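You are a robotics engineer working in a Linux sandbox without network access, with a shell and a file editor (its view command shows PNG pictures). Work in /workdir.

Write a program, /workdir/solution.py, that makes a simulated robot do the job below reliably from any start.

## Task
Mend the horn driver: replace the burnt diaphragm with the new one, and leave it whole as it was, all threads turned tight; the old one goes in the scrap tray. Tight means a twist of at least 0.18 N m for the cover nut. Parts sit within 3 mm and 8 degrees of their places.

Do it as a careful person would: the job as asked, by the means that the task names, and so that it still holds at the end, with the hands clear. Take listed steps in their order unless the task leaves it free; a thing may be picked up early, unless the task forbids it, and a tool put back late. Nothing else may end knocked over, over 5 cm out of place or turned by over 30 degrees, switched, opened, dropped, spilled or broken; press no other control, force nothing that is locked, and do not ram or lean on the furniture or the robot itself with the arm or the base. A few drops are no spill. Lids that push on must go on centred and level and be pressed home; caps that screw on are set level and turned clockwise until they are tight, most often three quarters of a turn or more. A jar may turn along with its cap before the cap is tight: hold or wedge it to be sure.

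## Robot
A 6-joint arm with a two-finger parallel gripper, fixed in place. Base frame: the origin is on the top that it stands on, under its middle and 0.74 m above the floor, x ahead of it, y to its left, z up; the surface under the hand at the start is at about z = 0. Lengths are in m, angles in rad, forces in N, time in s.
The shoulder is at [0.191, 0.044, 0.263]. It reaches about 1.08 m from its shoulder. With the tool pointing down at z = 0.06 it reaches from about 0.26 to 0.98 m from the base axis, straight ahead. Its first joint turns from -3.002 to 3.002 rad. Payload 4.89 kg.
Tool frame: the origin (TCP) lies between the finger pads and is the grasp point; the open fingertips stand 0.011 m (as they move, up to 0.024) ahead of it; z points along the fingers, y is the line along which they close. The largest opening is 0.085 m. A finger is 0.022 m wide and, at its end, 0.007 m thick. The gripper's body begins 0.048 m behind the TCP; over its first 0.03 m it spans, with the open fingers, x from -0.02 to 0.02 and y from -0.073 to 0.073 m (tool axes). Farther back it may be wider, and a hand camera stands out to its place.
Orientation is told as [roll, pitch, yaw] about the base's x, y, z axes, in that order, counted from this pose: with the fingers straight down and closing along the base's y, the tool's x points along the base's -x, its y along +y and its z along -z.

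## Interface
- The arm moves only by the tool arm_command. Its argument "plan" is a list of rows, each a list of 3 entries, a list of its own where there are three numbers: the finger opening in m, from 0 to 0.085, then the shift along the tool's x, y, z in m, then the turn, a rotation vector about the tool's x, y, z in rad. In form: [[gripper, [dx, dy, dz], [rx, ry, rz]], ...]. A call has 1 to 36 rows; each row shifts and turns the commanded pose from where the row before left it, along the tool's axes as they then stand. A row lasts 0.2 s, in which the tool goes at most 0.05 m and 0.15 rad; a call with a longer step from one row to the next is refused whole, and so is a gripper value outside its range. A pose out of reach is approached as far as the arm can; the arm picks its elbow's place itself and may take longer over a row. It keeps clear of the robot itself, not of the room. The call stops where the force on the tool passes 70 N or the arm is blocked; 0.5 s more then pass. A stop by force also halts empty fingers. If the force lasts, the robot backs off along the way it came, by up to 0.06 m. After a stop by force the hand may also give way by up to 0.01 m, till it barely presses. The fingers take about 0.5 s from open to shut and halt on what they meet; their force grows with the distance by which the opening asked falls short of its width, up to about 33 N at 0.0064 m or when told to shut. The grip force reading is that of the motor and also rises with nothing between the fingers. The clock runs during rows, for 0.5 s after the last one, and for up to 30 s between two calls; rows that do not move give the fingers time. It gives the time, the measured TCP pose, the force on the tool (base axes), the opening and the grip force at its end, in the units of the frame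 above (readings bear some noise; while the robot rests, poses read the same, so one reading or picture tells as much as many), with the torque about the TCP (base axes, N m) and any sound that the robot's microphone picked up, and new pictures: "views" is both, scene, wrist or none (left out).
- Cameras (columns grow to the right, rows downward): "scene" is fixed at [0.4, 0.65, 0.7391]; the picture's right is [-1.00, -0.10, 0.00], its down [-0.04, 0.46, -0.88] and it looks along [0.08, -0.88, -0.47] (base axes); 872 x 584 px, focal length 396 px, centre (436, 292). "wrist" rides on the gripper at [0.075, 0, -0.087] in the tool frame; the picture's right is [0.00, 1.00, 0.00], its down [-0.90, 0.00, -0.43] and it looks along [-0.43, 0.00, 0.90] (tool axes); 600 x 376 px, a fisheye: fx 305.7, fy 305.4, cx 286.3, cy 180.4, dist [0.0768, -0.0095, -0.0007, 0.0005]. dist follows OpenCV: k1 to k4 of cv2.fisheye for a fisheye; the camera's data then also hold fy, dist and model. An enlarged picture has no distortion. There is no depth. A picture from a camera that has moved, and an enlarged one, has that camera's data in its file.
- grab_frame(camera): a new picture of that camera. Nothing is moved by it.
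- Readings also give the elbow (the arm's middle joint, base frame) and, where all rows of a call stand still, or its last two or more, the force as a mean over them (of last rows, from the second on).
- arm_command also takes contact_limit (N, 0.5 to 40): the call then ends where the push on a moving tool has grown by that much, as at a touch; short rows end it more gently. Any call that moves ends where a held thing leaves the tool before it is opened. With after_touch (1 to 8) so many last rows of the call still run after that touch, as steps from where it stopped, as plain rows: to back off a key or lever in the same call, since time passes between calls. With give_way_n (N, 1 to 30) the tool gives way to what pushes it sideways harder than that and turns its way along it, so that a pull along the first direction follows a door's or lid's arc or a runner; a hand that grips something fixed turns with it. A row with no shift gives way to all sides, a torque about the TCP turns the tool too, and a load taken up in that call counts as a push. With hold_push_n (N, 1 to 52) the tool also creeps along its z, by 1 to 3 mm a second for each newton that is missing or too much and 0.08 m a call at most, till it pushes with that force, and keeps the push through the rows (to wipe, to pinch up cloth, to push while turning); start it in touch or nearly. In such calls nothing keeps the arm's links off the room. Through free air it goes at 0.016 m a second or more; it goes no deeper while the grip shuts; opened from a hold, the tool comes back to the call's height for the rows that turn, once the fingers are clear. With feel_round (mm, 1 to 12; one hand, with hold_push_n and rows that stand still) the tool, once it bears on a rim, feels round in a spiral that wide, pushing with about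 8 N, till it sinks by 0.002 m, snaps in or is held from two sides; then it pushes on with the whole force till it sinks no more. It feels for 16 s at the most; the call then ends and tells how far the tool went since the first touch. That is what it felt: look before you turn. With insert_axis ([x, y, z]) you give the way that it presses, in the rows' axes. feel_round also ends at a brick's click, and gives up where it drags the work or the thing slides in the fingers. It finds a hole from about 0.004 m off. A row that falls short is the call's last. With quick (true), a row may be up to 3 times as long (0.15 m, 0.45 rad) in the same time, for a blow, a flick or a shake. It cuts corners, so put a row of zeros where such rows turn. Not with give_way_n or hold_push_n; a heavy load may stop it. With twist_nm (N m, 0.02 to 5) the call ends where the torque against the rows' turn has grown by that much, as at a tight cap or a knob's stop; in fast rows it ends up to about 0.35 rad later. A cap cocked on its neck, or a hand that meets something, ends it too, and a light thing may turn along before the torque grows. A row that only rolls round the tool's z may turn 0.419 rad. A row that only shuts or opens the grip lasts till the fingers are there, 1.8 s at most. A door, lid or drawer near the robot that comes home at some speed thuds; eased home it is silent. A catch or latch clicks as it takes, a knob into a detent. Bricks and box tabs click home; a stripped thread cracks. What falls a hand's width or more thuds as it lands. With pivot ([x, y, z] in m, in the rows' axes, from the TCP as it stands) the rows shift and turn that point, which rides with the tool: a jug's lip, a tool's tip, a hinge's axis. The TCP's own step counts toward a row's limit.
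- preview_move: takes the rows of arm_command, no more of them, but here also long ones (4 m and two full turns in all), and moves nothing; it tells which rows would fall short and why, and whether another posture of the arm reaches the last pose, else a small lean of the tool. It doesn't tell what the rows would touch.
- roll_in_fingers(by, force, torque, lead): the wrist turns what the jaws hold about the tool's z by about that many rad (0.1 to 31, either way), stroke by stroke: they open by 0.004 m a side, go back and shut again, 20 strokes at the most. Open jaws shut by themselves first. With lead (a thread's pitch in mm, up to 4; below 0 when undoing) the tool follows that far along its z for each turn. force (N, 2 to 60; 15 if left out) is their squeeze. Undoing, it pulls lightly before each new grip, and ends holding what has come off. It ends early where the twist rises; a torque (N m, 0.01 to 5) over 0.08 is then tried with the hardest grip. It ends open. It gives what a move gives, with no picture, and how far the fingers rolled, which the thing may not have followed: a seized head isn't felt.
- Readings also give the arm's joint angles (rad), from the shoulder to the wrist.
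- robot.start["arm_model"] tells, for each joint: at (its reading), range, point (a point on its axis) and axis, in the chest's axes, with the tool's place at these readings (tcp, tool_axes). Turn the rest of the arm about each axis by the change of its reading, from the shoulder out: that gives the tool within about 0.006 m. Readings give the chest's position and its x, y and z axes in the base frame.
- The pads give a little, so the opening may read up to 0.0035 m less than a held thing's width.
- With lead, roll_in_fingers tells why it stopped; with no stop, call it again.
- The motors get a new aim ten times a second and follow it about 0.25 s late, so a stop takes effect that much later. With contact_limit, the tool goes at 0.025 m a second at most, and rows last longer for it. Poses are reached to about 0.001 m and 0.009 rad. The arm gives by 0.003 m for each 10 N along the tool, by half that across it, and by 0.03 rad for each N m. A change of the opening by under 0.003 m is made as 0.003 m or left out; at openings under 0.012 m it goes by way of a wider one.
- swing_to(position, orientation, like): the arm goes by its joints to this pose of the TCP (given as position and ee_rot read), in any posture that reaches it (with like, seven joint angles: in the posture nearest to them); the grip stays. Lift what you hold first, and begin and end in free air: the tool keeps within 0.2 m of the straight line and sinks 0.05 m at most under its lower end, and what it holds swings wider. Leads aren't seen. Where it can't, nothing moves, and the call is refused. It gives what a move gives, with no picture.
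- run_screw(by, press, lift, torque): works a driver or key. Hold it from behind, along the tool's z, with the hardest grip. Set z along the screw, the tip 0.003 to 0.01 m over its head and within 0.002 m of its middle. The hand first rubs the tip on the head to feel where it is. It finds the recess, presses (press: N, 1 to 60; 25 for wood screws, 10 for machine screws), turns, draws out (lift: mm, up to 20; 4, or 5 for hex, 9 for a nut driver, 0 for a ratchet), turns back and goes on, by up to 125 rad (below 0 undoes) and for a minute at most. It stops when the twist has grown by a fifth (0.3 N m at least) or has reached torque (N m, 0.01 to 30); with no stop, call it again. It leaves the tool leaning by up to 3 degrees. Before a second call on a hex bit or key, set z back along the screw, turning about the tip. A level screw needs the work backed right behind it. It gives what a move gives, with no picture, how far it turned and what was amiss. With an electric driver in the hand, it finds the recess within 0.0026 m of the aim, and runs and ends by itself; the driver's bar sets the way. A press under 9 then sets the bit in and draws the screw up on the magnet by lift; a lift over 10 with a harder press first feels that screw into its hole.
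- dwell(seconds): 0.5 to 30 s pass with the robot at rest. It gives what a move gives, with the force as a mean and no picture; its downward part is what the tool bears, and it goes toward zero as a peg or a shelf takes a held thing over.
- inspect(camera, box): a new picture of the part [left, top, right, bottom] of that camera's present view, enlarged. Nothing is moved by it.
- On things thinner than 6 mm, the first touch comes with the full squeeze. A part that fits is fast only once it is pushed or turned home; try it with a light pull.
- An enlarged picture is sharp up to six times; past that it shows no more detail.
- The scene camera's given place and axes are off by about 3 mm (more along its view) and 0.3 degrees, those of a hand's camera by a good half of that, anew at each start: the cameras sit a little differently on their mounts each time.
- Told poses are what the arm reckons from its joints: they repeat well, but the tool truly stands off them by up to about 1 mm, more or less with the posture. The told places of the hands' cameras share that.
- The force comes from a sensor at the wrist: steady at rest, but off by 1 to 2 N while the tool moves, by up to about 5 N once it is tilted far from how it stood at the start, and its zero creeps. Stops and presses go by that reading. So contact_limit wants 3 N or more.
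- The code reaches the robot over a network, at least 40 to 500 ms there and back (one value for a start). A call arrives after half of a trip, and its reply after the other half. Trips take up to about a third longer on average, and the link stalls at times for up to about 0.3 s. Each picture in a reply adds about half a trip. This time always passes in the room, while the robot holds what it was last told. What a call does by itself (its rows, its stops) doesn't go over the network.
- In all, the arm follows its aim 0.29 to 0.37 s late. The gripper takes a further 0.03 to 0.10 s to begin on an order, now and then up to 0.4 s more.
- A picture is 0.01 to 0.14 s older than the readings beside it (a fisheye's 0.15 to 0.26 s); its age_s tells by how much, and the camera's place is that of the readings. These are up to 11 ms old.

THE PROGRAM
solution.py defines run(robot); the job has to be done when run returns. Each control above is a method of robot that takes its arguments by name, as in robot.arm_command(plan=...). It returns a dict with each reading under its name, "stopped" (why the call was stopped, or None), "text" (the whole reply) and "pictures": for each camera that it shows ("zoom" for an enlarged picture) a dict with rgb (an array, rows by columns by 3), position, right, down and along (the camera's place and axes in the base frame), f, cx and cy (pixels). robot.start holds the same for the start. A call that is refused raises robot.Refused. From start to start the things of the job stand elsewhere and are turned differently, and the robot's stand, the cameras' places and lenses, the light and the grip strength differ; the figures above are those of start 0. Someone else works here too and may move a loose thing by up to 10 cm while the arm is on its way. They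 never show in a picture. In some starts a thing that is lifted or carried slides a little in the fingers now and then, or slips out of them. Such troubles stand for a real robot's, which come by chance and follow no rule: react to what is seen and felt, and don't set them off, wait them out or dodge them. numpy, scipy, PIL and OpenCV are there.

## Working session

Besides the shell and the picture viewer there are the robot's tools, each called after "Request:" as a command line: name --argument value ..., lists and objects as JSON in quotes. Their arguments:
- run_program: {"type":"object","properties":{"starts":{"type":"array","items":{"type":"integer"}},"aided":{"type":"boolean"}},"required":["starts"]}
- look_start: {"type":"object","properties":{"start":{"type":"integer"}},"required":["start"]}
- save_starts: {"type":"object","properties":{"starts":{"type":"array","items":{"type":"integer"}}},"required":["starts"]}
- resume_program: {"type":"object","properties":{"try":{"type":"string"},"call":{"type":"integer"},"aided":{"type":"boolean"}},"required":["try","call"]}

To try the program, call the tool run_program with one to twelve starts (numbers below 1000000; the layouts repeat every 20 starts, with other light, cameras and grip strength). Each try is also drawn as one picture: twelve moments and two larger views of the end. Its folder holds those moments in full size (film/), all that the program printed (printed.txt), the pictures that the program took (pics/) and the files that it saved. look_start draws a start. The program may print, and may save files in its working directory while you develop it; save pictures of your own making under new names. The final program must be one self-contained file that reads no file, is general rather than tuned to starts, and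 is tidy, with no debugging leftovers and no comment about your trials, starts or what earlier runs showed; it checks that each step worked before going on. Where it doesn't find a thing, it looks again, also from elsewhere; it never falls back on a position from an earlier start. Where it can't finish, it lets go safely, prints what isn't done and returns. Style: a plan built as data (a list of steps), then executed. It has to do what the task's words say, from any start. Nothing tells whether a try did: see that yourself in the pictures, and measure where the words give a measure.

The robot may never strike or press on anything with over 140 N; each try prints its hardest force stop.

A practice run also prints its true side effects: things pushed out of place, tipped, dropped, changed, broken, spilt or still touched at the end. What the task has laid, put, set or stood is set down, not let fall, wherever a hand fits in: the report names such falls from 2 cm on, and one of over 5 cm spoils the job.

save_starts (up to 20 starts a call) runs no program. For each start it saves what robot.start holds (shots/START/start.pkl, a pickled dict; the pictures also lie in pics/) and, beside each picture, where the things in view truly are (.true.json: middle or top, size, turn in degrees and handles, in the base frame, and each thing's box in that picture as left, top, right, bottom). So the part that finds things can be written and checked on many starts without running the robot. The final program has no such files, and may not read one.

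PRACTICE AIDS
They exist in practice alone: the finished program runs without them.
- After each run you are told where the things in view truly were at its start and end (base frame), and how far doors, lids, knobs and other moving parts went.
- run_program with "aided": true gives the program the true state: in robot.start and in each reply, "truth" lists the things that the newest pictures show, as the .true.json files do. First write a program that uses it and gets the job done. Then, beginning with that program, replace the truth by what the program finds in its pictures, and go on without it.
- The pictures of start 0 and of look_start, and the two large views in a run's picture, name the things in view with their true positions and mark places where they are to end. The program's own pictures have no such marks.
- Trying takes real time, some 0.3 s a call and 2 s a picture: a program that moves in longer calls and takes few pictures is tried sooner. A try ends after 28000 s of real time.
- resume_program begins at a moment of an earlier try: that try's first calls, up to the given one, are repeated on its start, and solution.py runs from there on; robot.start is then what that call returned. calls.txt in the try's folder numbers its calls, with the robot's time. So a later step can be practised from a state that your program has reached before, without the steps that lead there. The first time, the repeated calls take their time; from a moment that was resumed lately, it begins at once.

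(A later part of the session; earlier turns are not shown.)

```bash
cd /workdir && awk '/===== look the work/{f=1} f' runs/014_start3/log.txt | head -70 | cut -c1-200
```

```text
===== look the work over 815.1
HUNT scrap tray  
   343 arm_ 6  t 818.5 [0.1903, -0.5998, 0.3599] [-0.002, 0.0, 0.026] F [0.1, 0.5, -0.2] Tz 0.0 gap 0.0851 q6 -1.602 
   345 arm_ 15  t 822.3 [0.1942, -0.2645, 0.3599] [-0.003, 0.0, 1.32] F [0.45, 0.94, -0.35] Tz 0.01 gap 0.0851 q6 -2.892 
   346 grab_frame
       search scrap tray (0.1955 -0.2675 0.0000 yaw -103.4 tilt 0.0) e0.96 b1.00 a1.00 TRUE [0.195, -0.264] foot 0.0 yaw -195.0 tilt 0
   347 inspect
       search scrap tray (0.1952 -0.2652 0.0000 yaw -104.5 tilt 0.0) e0.98 b1.00 a1.00 TRUE [0.195, -0.264] foot 0.0 yaw -195.0 tilt 0
LOCATE burnt diaphragm
GRASP burnt diaphragm
   -> (0.1941 -0.2639 0.0270 yaw -178.7 tilt 0.0)
   349 arm_ 22  t 828.9 [0.1936, -0.2636, 0.0875] [-0.002, -0.003, 0.021] F [1.04, -0.47, -0.1] Tz 0.01 gap 0.0584 q6 -1.595 
MEASURE burnt diaphragm
   350 inspect
       track burnt diaphragm (0.1938 -0.2640 0.0046 yaw -178.7 tilt 0.2) e0.93 b0.95 a1.00 TRUE [0.194, -0.264] foot 0.004 yaw -179.0 tilt 0
   -> True (0.1940 -0.2640 0.0040 yaw -178.7 tilt 0.0)
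SEE_DRIVER
   351 arm_ 18  t 834.1 [0.1894, -0.5997, 0.1346] [0.0, 0.0, 0.021] F [0.2, 0.25, -0.34] Tz 0.0 gap 0.0584 q6 -1.599 
   352 inspect
       track driver magnet (0.1899 -0.6002 0.0000 yaw -178.7 tilt 0.0) e0.74 b0.90 a0.74 TRUE [0.19, -0.6] foot 0.0 yaw -179.0 tilt 0
MEASURE nut 1
   353 inspect
       track cover nut (0.2316 -0.5992 0.0453 yaw -178.7 tilt 0.0) e0.76 b1.00 a1.00 TRUE [0.232, -0.599] foot 0.045 yaw -59.0 tilt 0
   -> True (0.2319 -0.5992 0.0449 yaw -178.7 tilt 0.0)
MEASURE nut 2
   354 inspect
       track cover nut (0.1694 -0.6369 0.0455 yaw -178.7 tilt 0.1) e0.96 b1.00 a1.00 TRUE [0.169, -0.636] foot 0.045 yaw -70.0 tilt 0
   -> True (0.1698 -0.6370 0.0449 yaw -178.7 tilt 0.0)
MEASURE nut 3
   355 inspect
       track cover nut (0.1677 -0.5644 0.0454 yaw -178.7 tilt 0.2) e0.94 b1.00 a1.00 TRUE [0.168, -0.564] foot 0.045 yaw -62.0 tilt 0
   -> True (0.1681 -0.5643 0.0448 yaw -178.7 tilt 0.0)
MEASURE cover
   356 inspect
       track driver cover (0.1901 -0.6008 0.0400 yaw -155.0 tilt 0.2) e0.56 b0.83 a0.27 TRUE [0.2, -0.6] foot 0.04 yaw -179.0 tilt 0
   -> True (0.1902 -0.6008 0.0400 yaw -154.8 tilt 0.0)
LOCATE cover
SEE_DRIVER
   357 arm_ 4  t 839.4 [0.1894, -0.5998, 0.1346] [0.0, 0.0, 0.021] F [0.2, -0.12, -0.36] Tz -0.01 gap 0.0672 q6 -1.599 
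   358 inspect
       track driver magnet (0.1898 -0.6002 0.0000 yaw -178.7 tilt 0.0) e0.75 b0.90 a0.81 TRUE [0.19, -0.6] foot 0.0 yaw -179.0 tilt 0
MEASURE cover
   359 inspect
       track driver cover (0.1903 -0.6008 0.0397 yaw -154.8 tilt 0.2) e0.56 b0.84 a0.27 TRUE [0.2, -0.6] foot 0.04 yaw -179.0 tilt 0
   -> True (0.1901 -0.6008 0.0400 yaw -154.9 tilt 0.0)
LOCATE cover
SEE_DRIVER
   360 arm_ 4  t 842.6 [0.1894, -0.5998, 0.1346] [0.0, 0.0, 0.021] F [0.2, -0.11, -0.34] Tz 0.0 gap 0.0672 q6 -1.599 
   361 inspect
       track driver magnet (0.1898 -0.6002 0.0000 yaw -178.7 tilt 0.0) e0.74 b0.90 a0.81 TRUE [0.19, -0.6] foot 0.0 yaw -179.0 tilt 0
MEASURE cover
   362 inspect
       track driver cover (0.1903 -0.6008 0.0398 yaw -154.5 tilt 0.1) e0.55 b0.85 a0.27 TRUE [0.2, -0.6] foot 0.04 yaw -179.0 tilt 0
   -> True (0.1901 -0.6008 0.0400 yaw -154.9 tilt 0.0)
PICK cover
GRASP cover
   -> (0.1901 -0.6008 0.0695 yaw -4.9 tilt 0.0)
   364 arm_ 33  t 851.7 [0.19, -0.601, 0.0961] [-0.002, -0.002, 3.063] F [1.03, -0.03, -0.3] Tz 0.03 gap 0.0672 q6 1.644 
   365 arm_ 7 {'contact_limit': 6} t 853.0 [0.1901, -0.6012, 0.092] [0.007, -0.002, 3.058] F [0.7, 0.6, 0.1] Tz 0.02 gap 0.0672 q6 1.649 stopped in row 4: the force on the tool changed by as much as w
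PRINT look the work over: the fingers met something on the way to the cover
LET_GO 
   366 arm_ 5  t 855.0 [0.1902, -0.6012, 0.1343] [-0.011, 0.004, 3.057] F [0.2, 0.5, -0.5] Tz -0.01 gap 0.0752 q6 1.646 
HUNT scrap tray  
   367 arm_ 7  t 857.4 [0.1901, -0.6018, 0.3599] [-0.004, 0.003, 3.058] F [0.5, 0.1, -1.7] Tz 0.0 gap 0.0851 q6 1.648 
   369 arm_ 36  t 865.4 [0.1961, -0.2662, 0.3608] [0.002, -0.002, 1.318] F [0.8, 0.0, -1.0] Tz 0.02 gap 0.0851 q6 -2.88 
   370 arm_ 2  t 866.6 [0.196, -0.2663, 0.361] [0.002, -0.003, 1.318] F [0.85, -0.14, -0.97] Tz 0.01 gap 0.0851 q6 -2.88 
   371 grab_frame
       search scrap tray (0.1953 -0.2674 0.0000 yaw -104.1 tilt 0.0) e0.96 b1.00 a1.00 TRUE [0.195, -0.264] foot 0.0 yaw -195.0 tilt 0
   372 inspect
       search scrap tray (0.1953 -0.2653 0.0000 yaw -104.5 tilt 0.0) e0.98 b1.00 a1.00 TRUE [0.195, -0.264] foot 0.0 yaw -195.0 tilt 0
```

View /workdir/runs/014_start3/film.png

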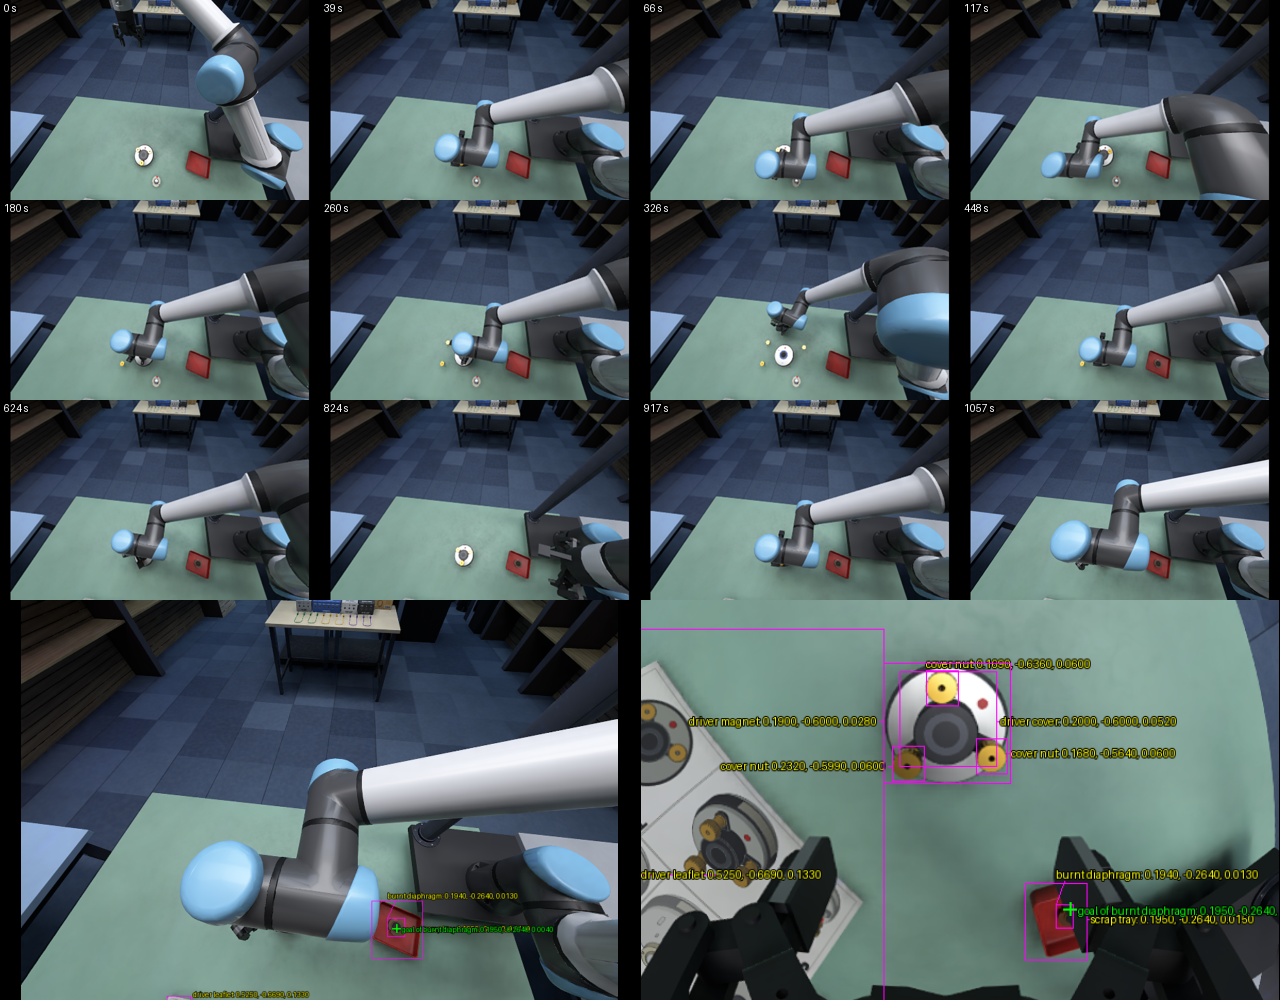

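```bash
cd /workdir && awk '/===== lift off the cover/{f=1} /===== screw nut 2/{f=0} f' runs/014_start19/log.txt | grep -v "inspect$" | cut -c1-190 | sed 's/stopped in row/ST/; s/the force on the tool changed.*//' | awk '/===== fit the new/{g=1} g'
```

```text
===== fit the new diaphragm 408.1
LOCATE new diaphragm
GRASP new diaphragm
   -> (0.1282 -0.3121 0.0230 yaw -18.3 tilt 0.0)
   166 arm_ 10  t 412.0 [0.1288, -0.3124, 0.083] [0.002, -0.004, 2.822] F [-0.25, -0.61, 0.39] Tz 0.0 gap 0.058 q6 1.677 
MEASURE new diaphragm
       track new diaphragm (0.1293 -0.3144 0.0004 yaw 160.6 tilt 0.3) e0.94 b0.95 a1.00 TRUE [0.129, -0.314] foot 0.0 yaw -198.0 tilt 0
   -> True (0.1292 -0.3143 0.0000 yaw 160.6 tilt 0.0)
PICK new diaphragm
GRASP new diaphragm
   -> (0.1292 -0.3143 0.0230 yaw -19.4 tilt 0.0)
   169 arm_ 4  t 414.8 [0.1297, -0.3142, 0.0501] [0.002, -0.003, 2.805] F [0.16, -0.89, 0.29] Tz 0.0 gap 0.058 q6 1.7 
   170 arm_ 2  t 416.0 [0.1286, -0.3141, 0.0501] [-0.002, 0.005, 2.805] F [0.2, -0.2, 0.3] Tz 0.0 gap 0.058 q6 1.689 
   171 arm_ 2  t 417.2 [0.1294, -0.3149, 0.0502] [0.002, -0.003, 2.805] F [0.3, -0.1, 0.7] Tz 0.0 gap 0.058 q6 1.7 
   172 arm_ 2  t 418.4 [0.1294, -0.3149, 0.0502] [0.002, -0.003, 2.805] F [0.3, 0.1, 0.4] Tz 0.0 gap 0.058 q6 1.7 
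   173 arm_ 7 {'contact_limit': 6} t 420.6 [0.1295, -0.3143, 0.0229] [-0.002, 0.005, 2.805] F [-0.5, -0.2, 0.7] Tz 0.02 gap 0.058 q6 1.691 
   174 arm_ 3  t 422.1 [0.1296, -0.3144, 0.0229] [-0.002, 0.005, 2.805] F [-0.15, -0.38, 0.78] Tz 0.01 gap 0.0475 q6 1.691 
LOWER driver  0.017 
   175 arm_ 17  t 426.4 [0.2395, -0.4494, 0.0797] [-0.002, 0.005, 3.119] F [-0.33, -0.56, 0.51] Tz 0.01 gap 0.0475 q6 1.689 
   TRUTH MOVED new diaphragm [ 0.129 -0.314  0.009] [ 0.24  -0.449  0.066]
       track driver magnet (0.2399 -0.4492 0.0000 yaw -179.9 tilt 0.0) e0.56 b0.48 a0.77 TRUE [0.24, -0.449] foot 0.0 yaw -180.0 tilt 0
LINE_UP  
       track new diaphragm (0.2397 -0.4492 0.0570 yaw 178.8 tilt 0.2) e0.83 b0.95 a0.12 TRUE [0.24, -0.449] foot 0.057 yaw -180.0 tilt 0
   178 arm_ 2  t 429.2 [0.2395, -0.4494, 0.0796] [-0.01, 0.005, -3.135] F [0.2, -0.4, 0.4] Tz 0.01 gap 0.0475 q6 1.662 
       track new diaphragm (0.2396 -0.4493 0.0569 yaw -179.7 tilt 0.5) e0.84 b0.95 a0.12 TRUE [0.24, -0.449] foot 0.057 yaw -179.0 tilt 0
   in hand (0.0000 -0.0001 -0.0227 yaw 180.0 tilt 0.5)
   180 arm_ 10 {'contact_limit': 4} t 432.9 [0.2396, -0.45, 0.0627] [-0.009, 0.005, -3.135] F [0.2, -0.6, 1.5] Tz 0.01 gap 0.0475 q6 1.662 ST 10: 
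   rest height -0.0000
RELEASE
   181 arm_ 4  t 434.8 [0.2397, -0.4496, 0.093] [-0.009, 0.005, -3.135] F [0.1, 0.1, 0.2] Tz -0.01 gap 0.058 q6 1.662 
LOCATE new diaphragm
SEE_DRIVER
   182 arm_ 32  t 441.9 [0.24, -0.4486, 0.1347] [0.0, -0.002, 0.002] F [-0.05, -0.24, 0.65] Tz -0.01 gap 0.058 q6 -1.473 
   TRUTH MOVED new diaphragm [ 0.24  -0.449  0.066] [ 0.24  -0.45   0.049]
       track driver magnet (0.2398 -0.4492 0.0000 yaw 178.9 tilt 0.0) e0.90 b1.00 a0.88 TRUE [0.24, -0.449] foot 0.0 yaw -180.0 tilt 0
MEASURE new diaphragm
       track new diaphragm (0.2394 -0.4495 0.0401 yaw -179.6 tilt 0.2) e0.94 b0.95 a0.00 TRUE [0.24, -0.45] foot 0.04 yaw -179.0 tilt 0
   -> True (0.2394 -0.4495 0.0400 yaw -179.6 tilt 0.0)
===== put the clamp ring back 441.9
LOCATE clamp ring
GRASP clamp ring
   -> (0.0586 -0.4893 0.0230 yaw 178.7 tilt 0.0)
   186 arm_ 12  t 446.9 [0.0585, -0.4892, 0.0833] [0.002, -0.003, -0.023] F [-0.03, -0.44, 0.43] Tz 0.0 gap 0.058 q6 -1.829 
MEASURE clamp ring
       track clamp ring (0.0586 -0.4895 0.0002 yaw 178.7 tilt 0.2) e0.97 b1.00 a1.00 TRUE [0.059, -0.489] foot 0.0 yaw -180.0 tilt 0
   -> True (0.0587 -0.4895 0.0000 yaw 178.7 tilt 0.0)
PICK clamp ring
GRASP clamp ring
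   -> (0.0587 -0.4895 0.0230 yaw 178.7 tilt 0.0)
   189 arm_ 4  t 449.5 [0.0584, -0.4895, 0.0417] [-0.005, -0.003, -0.023] F [-0.07, -1.12, 0.3] Tz 0.01 gap 0.058 q6 -1.831 
   190 arm_ 5 {'contact_limit': 6} t 451.3 [0.0584, -0.4899, 0.0228] [-0.005, -0.003, -0.023] F [-0.2, -0.7, 0.5] Tz 0.0 gap 0.058 q6 -1.831 
   191 arm_ 3  t 452.9 [0.0584, -0.4898, 0.0228] [-0.005, -0.003, -0.023] F [0.06, -0.83, 0.53] Tz 0.0 gap 0.048 q6 -1.831 
LOWER driver  0.010999999999999996 
   192 arm_ 17  t 457.1 [0.24, -0.4494, 0.0837] [0.0, -0.002, -0.023] F [0.01, -0.73, 0.54] Tz 0.01 gap 0.048 q6 -1.449 
       track driver magnet (0.2398 -0.4492 0.0000 yaw 178.9 tilt 0.0) e0.79 b0.90 a0.79 TRUE [0.24, -0.449] foot 0.0 yaw -180.0 tilt 0
LINE_UP  
       track clamp ring (0.2402 -0.4493 0.0612 yaw 178.7 tilt 0.5) e0.87 b1.00 a0.97 TRUE [0.24, -0.449] foot 0.061 yaw -180.0 tilt 0
   in hand (-0.0001 -0.0001 -0.0225 yaw 0.1 tilt 0.5)
   195 arm_ 8 {'contact_limit': 4} t 460.9 [0.2401, -0.4497, 0.0728] [-0.002, -0.002, -0.023] F [0.2, -0.3, 0.6] Tz 0.01 gap 0.048 q6 -1.449 ST 8: 
   rest height 0.0003
RELEASE
   196 arm_ 4  t 462.7 [0.2399, -0.4493, 0.1027] [-0.002, -0.002, -0.023] F [0.1, -0.4, 0.2] Tz -0.01 gap 0.0575 q6 -1.449 
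LOCATE clamp ring
SEE_DRIVER
   197 arm_ 4  t 464.3 [0.2402, -0.4491, 0.1348] [-0.002, -0.002, -0.014] F [-0.16, -0.04, 0.36] Tz -0.01 gap 0.0575 q6 -1.457 
       track driver magnet (0.2399 -0.4492 0.0000 yaw 178.9 tilt 0.0) e0.90 b1.00 a0.79 TRUE [0.24, -0.449] foot 0.0 yaw -180.0 tilt 0
MEASURE clamp ring
       track clamp ring (0.2402 -0.4495 0.0502 yaw 178.8 tilt 0.1) e0.97 b1.00 a1.00 TRUE [0.24, -0.449] foot 0.05 yaw -180.0 tilt 0
   -> True (0.2403 -0.4495 0.0500 yaw 178.8 tilt 0.0)
===== put the cover back 464.3
LOCATE cover
GRASP cover
   -> (0.1802 -0.6887 0.0295 yaw 178.9 tilt 0.0)
   201 arm_ 14  t 469.8 [0.1799, -0.688, 0.0899] [0.0, -0.002, -0.014] F [0.03, -0.78, 0.58] Tz 0.0 gap 0.0668 q6 -1.578 
MEASURE cover
       track driver cover (0.1801 -0.6886 -0.0002 yaw 179.0 tilt 0.1) e0.84 b1.00 a1.00 TRUE [0.19, -0.689] foot 0.0 yaw -180.0 tilt 0
   -> True (0.1800 -0.6886 0.0000 yaw 178.9 tilt 0.0)
PICK cover
GRASP cover
   -> (0.1800 -0.6886 0.0295 yaw 178.9 tilt 0.0)
   204 arm_ 4  t 472.5 [0.1802, -0.6889, 0.0563] [0.0, -0.002, -0.014] F [0.0, -0.97, 0.38] Tz 0.0 gap 0.0668 q6 -1.578 
   205 arm_ 7 {'contact_limit': 6} t 474.7 [0.1799, -0.6886, 0.03] [-0.002, -0.002, -0.014] F [0.0, -0.3, 1.2] Tz 0.01 gap 0.0668 q6 -1.578 
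   206 arm_ 3  t 476.3 [0.1798, -0.6886, 0.0302] [-0.002, 0.003, -0.019] F [-0.14, -0.14, 1.4] Tz 0.0 gap 0.0568 q6 -1.571 
LOWER driver  0.024 
   207 arm_ 18  t 480.6 [0.2404, -0.4491, 0.0942] [-0.002, 0.002, -0.019] F [-0.27, -0.48, 0.09] Tz 0.0 gap 0.0568 q6 -1.449 
       track driver magnet (0.2399 -0.4495 0.0000 yaw 178.8 tilt 0.0) e0.58 b1.00 a0.58 TRUE [0.24, -0.449] foot 0.0 yaw -180.0 tilt 0
LINE_UP  
       track driver cover (0.2403 -0.4493 0.0637 yaw 178.9 tilt 0.1) e0.71 b1.00 a0.33 TRUE [0.25, -0.449] foot 0.064 yaw -180.0 tilt 0
   210 arm_ 2  t 483.3 [0.2403, -0.4492, 0.0943] [-0.002, 0.002, -0.019] F [-0.6, -0.4, 0.2] Tz 0.0 gap 0.0568 q6 -1.449 
   211 arm_ 2  t 484.5 [0.2395, -0.4492, 0.0948] [-0.002, 0.002, -0.019] F [-0.5, -0.7, 0.2] Tz -0.01 gap 0.0568 q6 -1.45 
   212 arm_ 2  t 485.7 [0.2395, -0.4492, 0.0946] [-0.01, 0.002, -0.028] F [0.0, -0.2, 0.3] Tz 0.0 gap 0.0568 q6 -1.442 
       track driver cover (0.2397 -0.4494 0.0640 yaw 178.4 tilt 0.4) e0.71 b1.00 a0.34 TRUE [0.25, -0.449] foot 0.064 yaw -181.0 tilt 1
   in hand (-0.0002 -0.0001 -0.0306 yaw -0.0 tilt 0.3)
   214 arm_ 14 {'contact_limit': 4} t 490.2 [0.2397, -0.4495, 0.0705] [-0.008, 0.004, -0.028] F [0.5, -1.0, 1.8] Tz 0.02 gap 0.0568 q6 -1.442 ST 14: 
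   rest height -0.0001
RELEASE
   215 arm_ 4  t 492.0 [0.2396, -0.4494, 0.1004] [-0.008, 0.002, -0.028] F [-0.3, -0.7, 0.4] Tz -0.02 gap 0.0668 q6 -1.442 
LOCATE cover
SEE_DRIVER
   216 arm_ 4  t 493.6 [0.2405, -0.4497, 0.1354] [0.0, 0.003, -0.019] F [0.11, 0.04, 0.17] Tz -0.01 gap 0.0668 q6 -1.449 
       track driver magnet (0.2397 -0.4491 0.0000 yaw 178.8 tilt 0.0) e0.90 b1.00 a0.88 TRUE [0.24, -0.449] foot 0.0 yaw -180.0 tilt 0
MEASURE cover
       track driver cover (0.2396 -0.4491 0.0398 yaw 178.4 tilt 0.1) e0.77 b0.99 a0.07 TRUE [0.25, -0.449] foot 0.04 yaw -181.0 tilt 0
   -> True (0.2395 -0.4491 0.0400 yaw 178.4 tilt 0.0)
===== screw nut 1 on tight 493.6
LOCATE nut 1
GRASP nut 1
   -> (0.2008 -0.5784 0.0455 yaw 179.5 tilt 0.0)
   220 arm_ 9  t 498.2 [0.2008, -0.5786, 0.1054] [0.0, 0.003, -0.004] F [-0.19, -0.74, 0.52] Tz 0.0 gap 0.05 q6 -1.555 
MEASURE nut 1
       track cover nut (0.2015 -0.5782 -0.0002 yaw 179.5 tilt 1.0) e0.94 b1.00 a1.00 TRUE [0.201, -0.578] foot 0.0 yaw -44.0 tilt 0
   -> True (0.2008 -0.5782 0.0000 yaw 179.5 tilt 0.0)
PICK nut 1
GRASP nut 1
   -> (0.2008 -0.5782 0.0455 yaw 179.5 tilt 0.0)
   223 arm_ 4  t 500.7 [0.2011, -0.5789, 0.0627] [0.002, -0.003, -0.01] F [-0.41, -0.98, 0.28] Tz 0.01 gap 0.036 q6 -1.55 
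   224 arm_ 2  t 501.8 [0.201, -0.5778, 0.0637] [0.002, -0.002, -0.009] F [-0.7, -1.5, 0.8] Tz 0.0 gap 0.036 q6 -1.552 
   225 arm_ 2  t 503.0 [0.2011, -0.5784, 0.0629] [-0.005, 0.003, -0.009] F [-0.2, -0.5, 0.4] Tz 0.01 gap 0.036 q6 -1.548 
   226 arm_ 2  t 504.2 [0.201, -0.5775, 0.0627] [0.004, 0.004, -0.009] F [-0.5, -0.1, 0.6] Tz 0.01 gap 0.036 q6 -1.548 
   227 arm_ 5 {'contact_limit': 6} t 506.0 [0.1998, -0.5783, 0.0455] [0.004, 0.004, -0.009] F [0.1, -0.8, 0.4] Tz 0.01 gap 0.036 q6 -1.55 
   228 arm_ 3  t 507.6 [0.1998, -0.5783, 0.0455] [0.004, 0.004, -0.009] F [0.18, -0.47, 0.56] Tz 0.01 gap 0.0253 q6 -1.55 
LOWER driver  0.0087 
   229 arm_ 16  t 511.6 [0.2804, -0.4497, 0.1042] [0.0, 0.0, -0.019] F [-0.08, -0.27, -0.38] Tz 0.01 gap 0.0253 q6 -1.367 
       track driver magnet (0.2399 -0.4488 0.0000 yaw 178.5 tilt 0.0) e0.87 b1.00 a0.67 TRUE [0.24, -0.449] foot 0.0 yaw -180.0 tilt 0
LINE_UP  
       track cover nut (0.2812 -0.4495 0.0591 yaw 178.9 tilt 0.1) e0.91 b1.00 a0.96 TRUE [0.282, -0.449] foot 0.059 yaw -45.0 tilt 0
   232 arm_ 2  t 514.1 [0.2816, -0.4496, 0.1039] [0.0, 0.0, -0.028] F [-0.1, -0.5, -0.3] Tz 0.01 gap 0.0253 q6 -1.356 
   233 arm_ 2  t 515.2 [0.2804, -0.4506, 0.1048] [0.0, 0.0, -0.019] F [-0.1, 0.2, -0.6] Tz 0.0 gap 0.0253 q6 -1.367 
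   234 arm_ 2  t 516.4 [0.2815, -0.4497, 0.1033] [0.0, 0.0, -0.028] F [0.2, 0.1, -0.6] Tz 0.0 gap 0.0253 q6 -1.356 
       track cover nut (0.2823 -0.4493 0.0582 yaw 178.4 tilt 0.1) e0.91 b1.00 a0.96 TRUE [0.283, -0.449] foot 0.058 yaw -46.0 tilt 0
   236 arm_ 2  t 518.3 [0.2815, -0.4505, 0.1042] [-0.009, 0.0, -0.028] F [0.1, -0.5, -0.6] Tz 0.0 gap 0.0253 q6 -1.354 
   237 arm_ 2  t 519.5 [0.2803, -0.4499, 0.1039] [0.0, 0.0, -0.02] F [0.4, -0.5, -0.6] Tz 0.01 gap 0.0253 q6 -1.367 
   238 arm_ 2  t 520.6 [0.2813, -0.4504, 0.1044] [0.0, 0.0, -0.028] F [0.1, -1.1, -0.3] Tz -0.01 gap 0.0253 q6 -1.356 
       track cover nut (0.2821 -0.4504 0.0594 yaw 178.4 tilt 0.1) e0.93 b1.00 a0.96 TRUE [0.283, -0.45] foot 0.059 yaw -46.0 tilt 0
   240 arm_ 2  t 522.5 [0.2812, -0.4495, 0.1041] [0.0, 0.0, -0.028] F [-0.2, -0.5, -0.2] Tz 0.0 gap 0.0253 q6 -1.356 
       track cover nut (0.2822 -0.4494 0.0592 yaw 178.4 tilt 0.1) e0.93 b1.00 a1.00 TRUE [0.283, -0.449] foot 0.059 yaw -46.0 tilt 0
   242 arm_ 2  t 524.4 [0.2805, -0.4501, 0.1036] [-0.005, 0.0, -0.021] F [0.2, -0.6, -0.6] Tz 0.0 gap 0.0253 q6 -1.365 
   243 arm_ 2  t 525.6 [0.2806, -0.4501, 0.1044] [-0.005, 0.0, -0.021] F [-0.1, -0.9, -0.4] Tz 0.0 gap 0.0253 q6 -1.365 
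   in hand (-0.0010 -0.0001 -0.0449 yaw -0.0 tilt 0.1)
   244 arm_ 7 {'contact_limit': 4} t 527.2 [0.2812, -0.4499, 0.1] [-0.005, 0.0, -0.021] F [-0.2, -0.3, 0.4] Tz -0.01 gap 0.0253 q6 -1.363 ST 5: 
   rest height 0.0048
FEEL_HOME 
   245 arm_ 10 {'hold_push_n': 8, 'feel_round': 3} t 531.9 [0.2806, -0.4496, 0.0951] [-0.009, -0.009, -0.021] F [-1.37, 1.33, 7.03] Tz 0.02 gap 0.0253 q6 -1.367 the tool went since the first
   246 dwel 0 {'seconds': 0.5} t 533.0 [0.2806, -0.4496, 0.0951] [-0.009, -0.007, -0.021] F [0.25, -1.49, 0.85] Tz 0.01 gap 0.0253 q6 -1.368 
SCREW_DOWN nut 1
   247 arm_ 18  t 537.4 [0.283, -0.4491, 0.0948] [-0.009, -0.009, -2.524] F [-3.2, 0.6, 0.2] Tz 0.02 gap 0.0253 q6 1.148 
   248 arm_ 2  t 538.8 [0.2822, -0.4493, 0.096] [-0.003, -0.002, -2.519] F [-0.2, -0.6, 0.2] Tz 0.0 gap 0.0365 q6 1.138 
   249 arm_ 2  t 540.0 [0.2821, -0.4505, 0.0957] [0.002, 0.007, -2.519] F [-0.3, -0.6, 0.7] Tz 0.0 gap 0.0365 q6 1.133 
   250 arm_ 2  t 541.2 [0.2814, -0.4496, 0.0958] [-0.003, -0.002, -2.527] F [0.3, -0.4, 0.9] Tz 0.0 gap 0.0365 q6 1.145 
   251 arm_ 2  t 542.4 [0.2826, -0.4494, 0.0957] [0.003, -0.005, -2.519] F [0.2, -1.0, 0.8] Tz 0.0 gap 0.0365 q6 1.138 
   252 arm_ 13  t 546.3 [0.2817, -0.45, 0.0959] [0.0, 0.0, 1.602] F [-0.09, -0.4, 0.65] Tz 0.02 gap 0.0255 q6 -2.986 
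   253 arm_ 16 {'twist_nm': 0.15} t 550.3 [0.282, -0.4502, 0.095] [0.0, 0.0, 1.929] F [-0.4, -0.4, 0.3] Tz 0.03 gap 0.0255 q6 2.971 
   254 arm_ 18  t 555.5 [0.2819, -0.4502, 0.0947] [0.0, 0.002, 1.6] F [-0.37, -0.23, 1.04] Tz 0.03 gap 0.0255 q6 -2.985 
   255 arm_ 16 {'twist_nm': 0.15} t 559.5 [0.2819, -0.4498, 0.0941] [0.0, 0.002, 1.925] F [-0.3, -0.7, 1.0] Tz 0.03 gap 0.0255 q6 2.976 
   256 arm_ 18  t 564.7 [0.2818, -0.4497, 0.094] [0.002, 0.0, 1.602] F [-0.46, -0.58, 0.71] Tz 0.01 gap 0.026 q6 -2.983 
   257 arm_ 16 {'twist_nm': 0.15} t 568.7 [0.2821, -0.4499, 0.0928] [0.001, 0.002, 1.93] F [-0.8, -0.7, 0.8] Tz 0.02 gap 0.026 q6 2.972 
   258 arm_ 18  t 573.9 [0.2819, -0.4502, 0.0929] [0.0, 0.0, 1.597] F [-0.34, -0.55, 0.65] Tz -0.01 gap 0.0253 q6 -2.979 
   259 arm_ 16 {'twist_nm': 0.15} t 577.8 [0.2821, -0.4499, 0.0921] [0.0, 0.002, 1.929] F [-0.5, -0.3, 0.4] Tz 0.04 gap 0.0253 q6 2.972 
   260 arm_ 18  t 583.0 [0.282, -0.4501, 0.0921] [0.002, 0.0, 1.602] F [-0.47, -0.2, 0.66] Tz 0.02 gap 0.026 q6 -2.985 
   261 arm_ 16 {'twist_nm': 0.15} t 587.0 [0.2821, -0.4502, 0.0915] [0.002, 0.002, 1.927] F [-0.1, -0.6, 0.2] Tz 0.03 gap 0.026 q6 2.974 
   262 arm_ 18  t 592.2 [0.282, -0.4503, 0.0915] [0.002, -0.002, 1.602] F [-0.01, 0.01, 0.71] Tz 0.02 gap 0.0255 q6 -2.983 
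   263 arm_ 16 {'twist_nm': 0.15} t 596.0 [0.2824, -0.45, 0.0909] [0.002, 0.003, 2.133] F [0.9, 0.2, 0.2] Tz -0.36 gap 0.0253 q6 2.768 ST 16: the torque grew by the amount asked;
   264 dwel 0 {'seconds': 0.5} t 597.2 [0.2825, -0.45, 0.0909] [0.002, 0.003, 2.149] F [0.51, 0.2, 0.31] Tz -0.08 gap 0.0253 q6 2.752 
   265 arm_ 2  t 598.6 [0.2825, -0.45, 0.0909] [0.002, 0.004, 2.15] F [0.08, -0.01, 0.16] Tz -0.01 gap 0.0365 q6 2.752 
   266 roll 0 {'by': 9, 'torque': 0.28, 'lead': 0.8} t 619.7 [0.2826, -0.4498, 0.0906] [0.002, -0.002, -1.058] F [0.04, -0.05, -0.09] Tz -0.01 gap 0.0385 q6 -0.325 fingers rolled: 0.0 | stro
   267 arm_ 4  t 621.3 [0.2826, -0.4499, 0.1205] [0.002, -0.004, -1.058] F [0.2, -1.0, 0.2] Tz -0.02 gap 0.0385 q6 -0.325 
LOCATE nut 1
SEE_DRIVER
   268 arm_ 15  t 625.3 [0.24, -0.4488, 0.135] [0.0, -0.003, -0.028] F [0.32, 0.0, 0.21] Tz 0.0 gap 0.0505 q6 -1.443 
       track driver magnet (0.2402 -0.4488 0.0000 yaw 179.4 tilt 0.0) e0.85 b1.00 a0.75 TRUE [0.24, -0.449] foot 0.0 yaw -180.0 tilt 0
MEASURE nut 1
       track cover nut (0.2819 -0.4492 0.0453 yaw 179.4 tilt 0.1) e0.78 b1.00 a1.00 TRUE [0.282, -0.449] foot 0.045 yaw -77.0 tilt 0
   -> True (0.2822 -0.4492 0.0450 yaw 179.4 tilt 0.0)
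```

```bash
cd /workdir && awk '/UNSCREW nut 1/{f=1} /===== unscrew nut 2/{f=0} f' runs/014_start4/log.txt | grep -v "inspect$" | cut -c1-210 | sed 's/stopped in row/ST/; s/the force on the tool changed.*//' | tail -n +10; grep -h " roll " runs/014_start*/log.txt | sed 's/.*q6//' | cut -c1-220; echo; grep -h -B1 "rest height" runs/014_start*/log.txt | grep rest | awk '{printf "%s ", $3}'
```

```text
   34 arm_ 3  t 118.9 [0.2821, -0.6002, 0.0961] [0.0, 0.002, 1.552] F [0.07, 0.09, -0.18] Tz 0.0 gap 0.0261 q6 -2.979 
   35 arm_ 4  t 120.6 [0.2817, -0.6001, 0.0986] [0.0, 0.002, 1.552] F [0.29, 0.26, -0.9] Tz 0.0 gap 0.0261 q6 -2.979 
   36 arm_ 4  t 122.2 [0.2816, -0.5996, 0.1226] [0.0, 0.002, 1.552] F [0.1, 0.3, -0.6] Tz -0.01 gap 0.0 q6 -2.979 ST 4: the held thing left the tool; the commanded pose is now the measured one
   37 dwel 0 {'seconds': 0.5} t 123.3 [0.2816, -0.5996, 0.1227] [0.0, 0.002, 1.552] F [0.03, -0.01, -0.52] Tz -0.01 gap 0.0 q6 -2.979 
PRINT unscrew nut 1: the part left the fingers
LET_GO 
   38 arm_ 3  t 124.8 [0.2816, -0.5998, 0.1532] [0.0, 0.002, 1.552] F [0.3, 0.0, -0.5] Tz -0.02 gap 0.0 q6 -2.979 
LOCATE nut 1
SEE_DRIVER
   39 arm_ 16  t 129.1 [0.24, -0.5998, 0.1345] [0.005, -0.003, -0.002] F [0.56, 0.2, -0.25] Tz 0.0 gap 0.0503 q6 -1.496 
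       track driver magnet (0.2403 -0.6000 0.0000 yaw 179.7 tilt 0.0) e0.67 b0.90 a0.79 TRUE [0.24, -0.6] foot 0.0 yaw -180.0 tilt 0
MEASURE nut 1
       track cover nut (0.2818 -0.6001 0.0507 yaw -91.1 tilt 0.5) e0.70 b1.00 a0.88 TRUE [0.282, -0.6] foot 0.05 yaw 30.0 tilt 0
   -> True (0.2823 -0.6002 0.0499 yaw 179.7 tilt 0.0)
PICK nut 1
GRASP nut 1
   -> (0.2823 -0.6002 0.0954 yaw 179.7 tilt 0.0)
   43 arm_ 9  t 133.8 [0.2818, -0.6003, 0.1129] [-0.004, 0.002, 0.0] F [0.24, -0.07, 0.12] Tz 0.02 gap 0.0363 q6 -1.426 
   44 arm_ 2  t 135.1 [0.2827, -0.6, 0.1129] [0.003, -0.002, -0.009] F [-0.1, -0.1, 0.2] Tz 0.0 gap 0.0363 q6 -1.417 
   45 arm_ 2  t 136.3 [0.2827, -0.6, 0.1129] [0.003, -0.002, -0.009] F [-0.2, 0.0, -0.1] Tz 0.0 gap 0.0363 q6 -1.417 
   46 arm_ 2  t 137.6 [0.2821, -0.6003, 0.1128] [0.0, 0.007, 0.0] F [0.4, 0.3, -0.2] Tz 0.01 gap 0.0363 q6 -1.424 
   47 arm_ 5 {'contact_limit': 6} t 139.5 [0.2817, -0.6004, 0.0956] [0.0, 0.005, 0.0] F [-0.1, 0.1, -0.2] Tz 0.0 gap 0.0363 q6 -1.424 
   48 arm_ 3  t 141.1 [0.2819, -0.5996, 0.0954] [0.002, -0.001, 0.0] F [-0.63, 2.96, 0.47] Tz 0.0 gap 0.0261 q6 -1.428 
UNSCREW nut 1
   49 arm_ 30  t 148.8 [0.2817, -0.601, 0.096] [-0.002, 0.003, 1.53] F [-0.3, 0.2, 0.3] Tz -0.32 gap 0.0261 q6 -2.958 
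   50 arm_ 3  t 150.2 [0.2817, -0.601, 0.096] [-0.002, 0.003, 1.53] F [-0.21, -0.16, 0.43] Tz -0.25 gap 0.0261 q6 -2.96 
   51 arm_ 4  t 151.9 [0.2819, -0.6011, 0.0978] [-0.002, 0.004, 1.54] F [0.21, -0.32, -2.03] Tz -0.01 gap 0.0261 q6 -2.967 
   52 arm_ 5  t 153.7 [0.2815, -0.6006, 0.1222] [-0.002, 0.002, 1.54] F [-0.4, -0.1, -1.2] Tz -0.01 gap 0.0261 q6 -2.967 
FREE_SPOT nut 1
   -> (0.2719 -0.7305 0.0000 yaw 179.7 tilt 0.0)
LOWER   0.012
   54 arm_ 20  t 158.8 [0.2726, -0.7304, 0.058] [-0.002, 0.002, 0.0] F [0.02, 0.05, -0.79] Tz 0.0 gap 0.0261 q6 -1.464 
LINE_UP  
       track cover nut (0.2742 -0.7312 0.0116 yaw -180.0 tilt 0.5) e0.84 b1.00 a1.00 TRUE [0.275, -0.731] foot 0.012 yaw -56.0 tilt 1
   in hand (-0.0017 0.0007 -0.0464 yaw 0.0 tilt 0.6)
   56 arm_ 8 {'contact_limit': 4} t 162.0 [0.2725, -0.7307, 0.0462] [-0.002, 0.002, 0.0] F [-0.1, 0.0, 0.5] Tz 0.01 gap 0.0261 q6 -1.464 ST 8: 
   rest height -0.0002
RELEASE
   57 arm_ 4  t 163.9 [0.2725, -0.7307, 0.0764] [-0.002, 0.002, 0.0] F [0.1, 0.3, -0.2] Tz 0.0 gap 0.0359 q6 -1.464 
LOCATE nut 1
GRASP nut 1
   -> (0.2737 -0.7313 0.0453 yaw -180.0 tilt 0.5)
   59 arm_ 4  t 165.9 [0.2738, -0.7312, 0.1056] [-0.001, -0.007, 0.0] F [-0.2, 0.4, 0.13] Tz -0.01 gap 0.0499 q6 -1.466 
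MEASURE nut 1
       track cover nut (0.2748 -0.7310 0.0006 yaw -180.0 tilt 0.5) e0.84 b1.00 a1.00 TRUE [0.275, -0.731] foot 0.0 yaw -56.0 tilt 0
   -> True (0.2749 -0.7311 0.0000 yaw -180.0 tilt 0.0)
 -2.536 fingers rolled: 0.0 | strokes: 2 | stopped: the twist at the wrist rose to the torque asked for
 -2.45 fingers rolled: 0.0 | strokes: 2 | stopped: the twist at the wrist rose to the torque asked for
 -2.405 fingers rolled: 0.0 | strokes: 2 | stopped: the twist at the wrist rose to the torque asked for
 -0.325 fingers rolled: 0.0 | strokes: 2 | stopped: the twist at the wrist rose to the torque asked for
 -0.201 fingers rolled: 0.0 | strokes: 2 | stopped: the twist at the wrist rose to the torque asked for
 -0.332 fingers rolled: 0.0 | strokes: 2 | stopped: the twist at the wrist rose to the torque asked for
 -0.257 fingers rolled: 0.0 | strokes: 2 | stopped: the twist at the wrist rose to the torque asked for
 -0.162 fingers rolled: 0.0 | strokes: 2 | stopped: the twist at the wrist rose to the torque asked for
 -0.283 fingers rolled: 0.0 | strokes: 2 | stopped: the twist at the wrist rose to the torque asked for
 -0.209 fingers rolled: 0.0 | strokes: 2 | stopped: the twist at the wrist rose to the torque asked for
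 0.073 fingers rolled: 0.122 | strokes: 2 | stopped: the twist at the wrist rose to the torque asked for
 -0.054 fingers rolled: 0.0 | strokes: 2 | stopped: the twist at the wrist rose to the torque asked for

0.0006 -0.0004 0.0005 0.0001 0.0005 -0.0002 0.0004 0.0006 0.0002 -0.0002 0.0047 0.0003 0.0007 -0.0005 -0.0006 -0.0001 0.0002 -0.0004 -0.0000 0.0003 -0.0001 0.0048 -0.0005 -0.0003 0.0003 0.0004 0.0002 -0.0002 0.0001 0.0005 0.0003 0.0003 -0.0002 0.0000 -0.0002 -0.0001 -0.0002 -0.0011 0.0007 -0.0002 0.0002 0.0004 0.0001 -0.0001 0.0001 -0.0003 0.0001 -0.0003 
```

```bash
cd /workdir && awk '/===== look the work/{f=1} f' runs/014_start1/log.txt | head -50 | cut -c1-200; grep -h "track driver magnet" runs/014_start*/log.txt | awk '{print $11}' | sort | uniq -c | head -12
```

```text
===== look the work over 877.8
HUNT scrap tray  
   372 arm_ 7  t 881.3 [0.5977, -0.1395, 0.3606] [0.0, -0.002, -1.535] F [0.3, 0.2, -0.4] Tz 0.02 gap 0.0853 q6 1.037 
   373 preview would fall short: row 5, 6 (row 5: joint 3 at its end (1 is at the shoulder); short by 0.033 m and 0.105 rad; no clear p
   REFUSED swing_to it found no way there; nothing moved {'position': [0.92987940260736, -0.17694468632940186, 0.36], 'orientation': [0, 0, -0.4551788571602309], 'like': [-0.497, 0.131, 0.0, 1.649, 1.
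   374 preview would fall short: row 12, 13 (row 12: joint 3 at its end (1 is at the shoulder); short by 0.032 m and 0.384 rad; no clea
   REFUSED swing_to it found no way there; nothing moved {'position': [0.92987940260736, -0.17694468632940186, 0.36], 'orientation': [0, 0, 2.6864137964295622], 'like': [-0.497, 0.131, 0.0, 1.649, 1.7
   375 preview would fall short: row 5, 6, 7, 8 (row 5: joint 3 at its end (1 is at the shoulder); short by 0.021 m and 0.07 rad; no cl
   REFUSED swing_to it found no way there; nothing moved {'position': [1.07987940260736, -0.17694468632940186, 0.36], 'orientation': [0, 0, 0.0], 'like': [-0.497, 0.131, 0.0, 1.649, 1.782, 1.573, 1.03
   376 preview would fall short: row 7, 8, 9 (row 7: joint 3 at its end (1 is at the shoulder); short by 0.056 m and 0.332 rad; no clea
   REFUSED swing_to it found no way there; nothing moved {'position': [1.00487940260736, -0.04704087576173607, 0.36], 'orientation': [0, 0, 1.0471975511965965], 'like': [-0.497, 0.131, 0.0, 1.649, 1.7
   378 arm_ 31  t 888.9 [0.8547, -0.0479, 0.3598] [0.003, -0.003, 2.091] F [0.11, 0.05, 0.3] Tz 0.03 gap 0.0853 q6 -2.321 
   379 grab_frame
       search scrap tray (0.9323 -0.1796 0.0000 yaw 154.1 tilt 0.0) e0.39 b0.21 a0.41 TRUE [0.93, -0.178] foot 0.0 yaw 63.0 tilt 0
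   381 arm_ 36  t 897.8 [0.7927, -0.1597, 0.3601] [0.004, 0.0, -2.377] F [0.7, 0.2, 0.2] Tz 0.01 gap 0.0853 q6 1.983 
   382 arm_ 8  t 900.1 [0.7804, -0.1775, 0.3599] [0.002, 0.002, -3.138] F [0.45, 0.72, 0.19] Tz 0.02 gap 0.0853 q6 2.716 
   383 grab_frame
       search scrap tray (0.9272 -0.1750 0.0000 yaw 153.3 tilt 0.0) e0.41 b0.29 a0.44 TRUE [0.93, -0.178] foot 0.0 yaw 63.0 tilt 0
   385 arm_ 11  t 904.1 [0.8548, -0.3069, 0.3597] [0.002, -0.002, -2.096] F [-0.43, 0.51, 0.94] Tz 0.03 gap 0.0853 q6 1.571 
   386 grab_frame
       search scrap tray (0.9243 -0.1769 0.0000 yaw 153.9 tilt 0.0) e0.41 b0.38 a0.44 TRUE [0.93, -0.178] foot 0.0 yaw 63.0 tilt 0
   387 preview would fall short: row 2, 3, 4, 5 (row 2: joint 3 at its end (1 is at the shoulder); short by 0.047 m and 0.314 rad; no c
   REFUSED swing_to it found no way there; nothing moved {'position': [1.00487940260736, -0.3068484968970676, 0.36], 'orientation': [0, 0, -1.0471975511965965], 'like': [-0.525, 1.066, 0.0, 0.157, 1.2
   388 preview would fall short: row 2, 3, 4, 5, 6, 7, 8 (row 2: joint 3 at its end (1 is at the shoulder); short by 0.076 m and 0.332 
   REFUSED swing_to it found no way there; nothing moved {'position': [1.32987940260736, -0.17694468632940186, 0.36], 'orientation': [0, 0, 0.0], 'like': [-0.525, 1.066, 0.0, 0.157, 1.225, 1.573, 1.57
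   389 preview would fall short: row 2, 3, 4, 5, 6, 7, 8, 9, 10, 11 (row 2: joint 3 at its end (1 is at the shoulder); short by 0.052 m
   REFUSED swing_to it found no way there; nothing moved {'position': [1.1298794026073602, 0.1694654751843736, 0.36], 'orientation': [0, 0, 1.0471975511965965], 'like': [-0.525, 1.066, 0.0, 0.157, 1.2
   391 arm_ 36  t 913.4 [0.7297, 0.1691, 0.3606] [-0.004, 0.0, 2.094] F [0.16, 0.24, 1.0] Tz 0.02 gap 0.0853 q6 -2.044 
   392 grab_frame
       search scrap tray (0.6393 0.2829 0.0000 yaw -179.0 tilt 0.0) e0.47 b0.00 a1.00 
   393 inspect
       search scrap tray (0.6400 0.2831 0.0000 yaw -179.2 tilt 0.0) e0.47 b0.00 a1.00 
   394 inspect
       search scrap tray (0.7623 0.2948 0.0000 yaw 90.8 tilt 0.0) e0.48 b0.00 a1.00 
   396 arm_ 36  t 922.8 [0.5705, -0.1428, 0.3601] [-0.004, 0.004, -2.372] F [0.3, 0.4, 0.0] Tz 0.02 gap 0.0853 q6 1.841 
   397 arm_ 9  t 925.3 [0.5307, -0.1777, 0.36] [-0.002, 0.004, -3.138] F [0.08, 0.33, 0.68] Tz 0.02 gap 0.0853 q6 2.505 
   398 grab_frame
       search scrap tray (0.4015 -0.3893 0.0000 yaw 81.4 tilt 0.0) e0.61 b0.00 a1.00 
   399 inspect
       search scrap tray (0.3952 -0.3847 0.0000 yaw 171.3 tilt 0.0) e0.44 b0.00 a1.00 
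   400 inspect
       search scrap tray (0.5810 -0.5618 0.0000 yaw 171.3 tilt 0.0) e0.50 b0.00 a1.00 
   401 inspect
       search scrap tray (0.4302 -0.3930 0.0000 yaw 71.4 tilt 0.0) e0.38 b0.00 a1.00 
   403 arm_ 18  t 931.6 [0.7305, -0.5239, 0.3588] [-0.004, -0.002, -2.091] F [-0.39, 0.57, 1.38] Tz 0.01 gap 0.0853 q6 1.269 
   404 grab_frame
       search scrap tray (0.6470 -0.5222 0.0000 yaw 74.8 tilt 0.0) e0.59 b0.00 a1.00 
   405 inspect
       search scrap tray (0.6457 -0.5245 0.0000 yaw 72.8 tilt 0.0) e0.44 b0.00 a1.00 
   406 inspect
      1 e0.56
      2 e0.58
      1 e0.59
      1 e0.61
      1 e0.65
      2 e0.67
      5 e0.68
     16 e0.69
     12 e0.70
      9 e0.71
      1 e0.72
      5 e0.73
```

```bash
cd /workdir && ls runs/014_start19/pics | head -8; ls runs/014_start19/pics | wc -l; cat /tmp/grid.py; cat dev/v.py; ls runs/014_start19/pics/*zoom*.png | sed -n '8,16p'
```

```text
000_scene.json
000_scene.png
000_wrist.json
000_wrist.png
006_wrist.json
006_wrist.png
007_zoom.json
007_zoom.png
292
import sys,cv2,numpy as np
out=sys.argv[1];n=int(sys.argv[2]);w=int(sys.argv[3]);fs=sys.argv[4:]
L=[]
for f in fs:
    im=cv2.imread(f);h=int(w*float(__import__("os").environ.get("AR",0.67)))
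    s=min(w/im.shape[1],h/im.shape[0]);im=cv2.resize(im,None,fx=s,fy=s,interpolation=cv2.INTER_AREA if s<1 else cv2.INTER_CUBIC)
    c=np.zeros((h,w,3),np.uint8);c[:im.shape[0],:im.shape[1]]=im[:h,:w]
    cv2.putText(c,'/'.join(f.split('/')[-3:])[-40:],(3,14),0,0.45,(0,255,255),1);L.append(c)
while len(L)%n:L.append(np.zeros_like(L[0]))
cv2.imwrite(out,np.vstack([np.hstack(L[i:i+n]) for i in range(0,len(L),n)]))
import json,glob,pickle,time,sys
exec(''.join(open('/workdir/src/'+f).read() for f in ('a_head.py','b_shapes.py','c_vision.py')))
np.set_printoptions(precision=4,suppress=True,linewidth=200)
def load(f):
    d=json.load(open(f.replace('.png','.json')))
    for k in ('position','right','down','along','dist'):
        if k in d: d[k]=np.array(d[k])
    d['rgb']=cv2.imread(f)[...,::-1].copy(); return d
def truths(s):
    d={}
    for c in ('scene','wrist'):
        for t in json.load(open(f'/workdir/shots/{s}/pics/000_{c}.true.json'))['things']: d.setdefault(t['name'],t)
    return d
def true_driver(s):
    t=truths(s%20)['driver cover']; Y=np.radians(t['yaw']+90); c=np.array(t['centre'][:2])-0.01*unit(Y); return pose(*c,0,Y+PI)
def draw(view,items,scale=1):
    im=np.ascontiguousarray(view.data['rgb'][...,::-1]).copy()
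    if scale!=1: im=cv2.resize(im,None,fx=scale,fy=scale,interpolation=cv2.INTER_CUBIC)
    for shape,fr in items:
        rows=shape.edges[view.facing(shape.edges,fr)]
        for u in view.project(carry(fr,rows[:,:3])):
            cv2.circle(im,tuple(int(x) for x in np.clip(((u+0.5)*scale-0.5)*16,-1e5,1e5)),20,(255,0,255),-1,cv2.LINE_AA,4)
    return im
def show(s): 
    f=s.frame; return '(%.4f %.4f %.4f yaw %.1f tilt %.1f) e%.2f b%.2f a%.2f m%.2f'%(*f[:3,3],np.degrees(yaw_of(f)),np.degrees(tilt_of(f)),s.edges,s.body,s.around,s.merit)
def sheet(ims,out,n=3,w=600):
    L=[]
    h=max(int(i.shape[0]*w/i.shape[1]) for i in ims)
    for im in ims:
        im=cv2.resize(im,(w,int(im.shape[0]*w/im.shape[1])),interpolation=cv2.INTER_AREA); c=np.zeros((h,w,3),np.uint8); c[:im.shape[0]]=im; L.append(c)
    while len(L)%n: L.append(L[0]*0)
    cv2.imwrite(out,np.vstack([np.hstack(L[i:i+n]) for i in range(0,len(L),n)]))
runs/014_start19/pics/028_zoom.png
runs/014_start19/pics/058_zoom.png
runs/014_start19/pics/064_zoom.png
runs/014_start19/pics/066_zoom.png
runs/014_start19/pics/067_zoom.png
runs/014_start19/pics/093_zoom.png
runs/014_start19/pics/099_zoom.png
runs/014_start19/pics/101_zoom.png
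runs/014_start19/pics/102_zoom.png
```

```bash
cd /workdir && P=runs/014_start19/pics; AR=1 python3 /tmp/grid.py /tmp/a.png 3 420 $P/028_zoom.png $P/058_zoom.png $P/064_zoom.png $P/022_zoom.png $P/016_zoom.png $P/102_zoom.png 2>&1 | tail -1; ls $P | grep png | head -24 | tr '\n' ' '
```

```text
AttributeError: 'NoneType' object has no attribute 'shape'
000_scene.png 000_wrist.png 006_wrist.png 007_zoom.png 011_wrist.png 012_zoom.png 013_zoom.png 017_wrist.png 019_zoom.png 022_zoom.png 024_zoom.png 027_zoom.png 028_zoom.png 058_zoom.png 064_zoom.png 066_zoom.png 067_zoom.png 093_zoom.png 099_zoom.png 101_zoom.png 102_zoom.png 125_zoom.png 131_zoom.png 133_zoom.png 
```

```bash
cd /workdir && P=runs/014_start19/pics; AR=1 python3 /tmp/grid.py /tmp/a.png 3 420 $P/028_zoom.png $P/058_zoom.png $P/064_zoom.png $P/022_zoom.png $P/013_zoom.png $P/102_zoom.png
```

```text
(no output)
```

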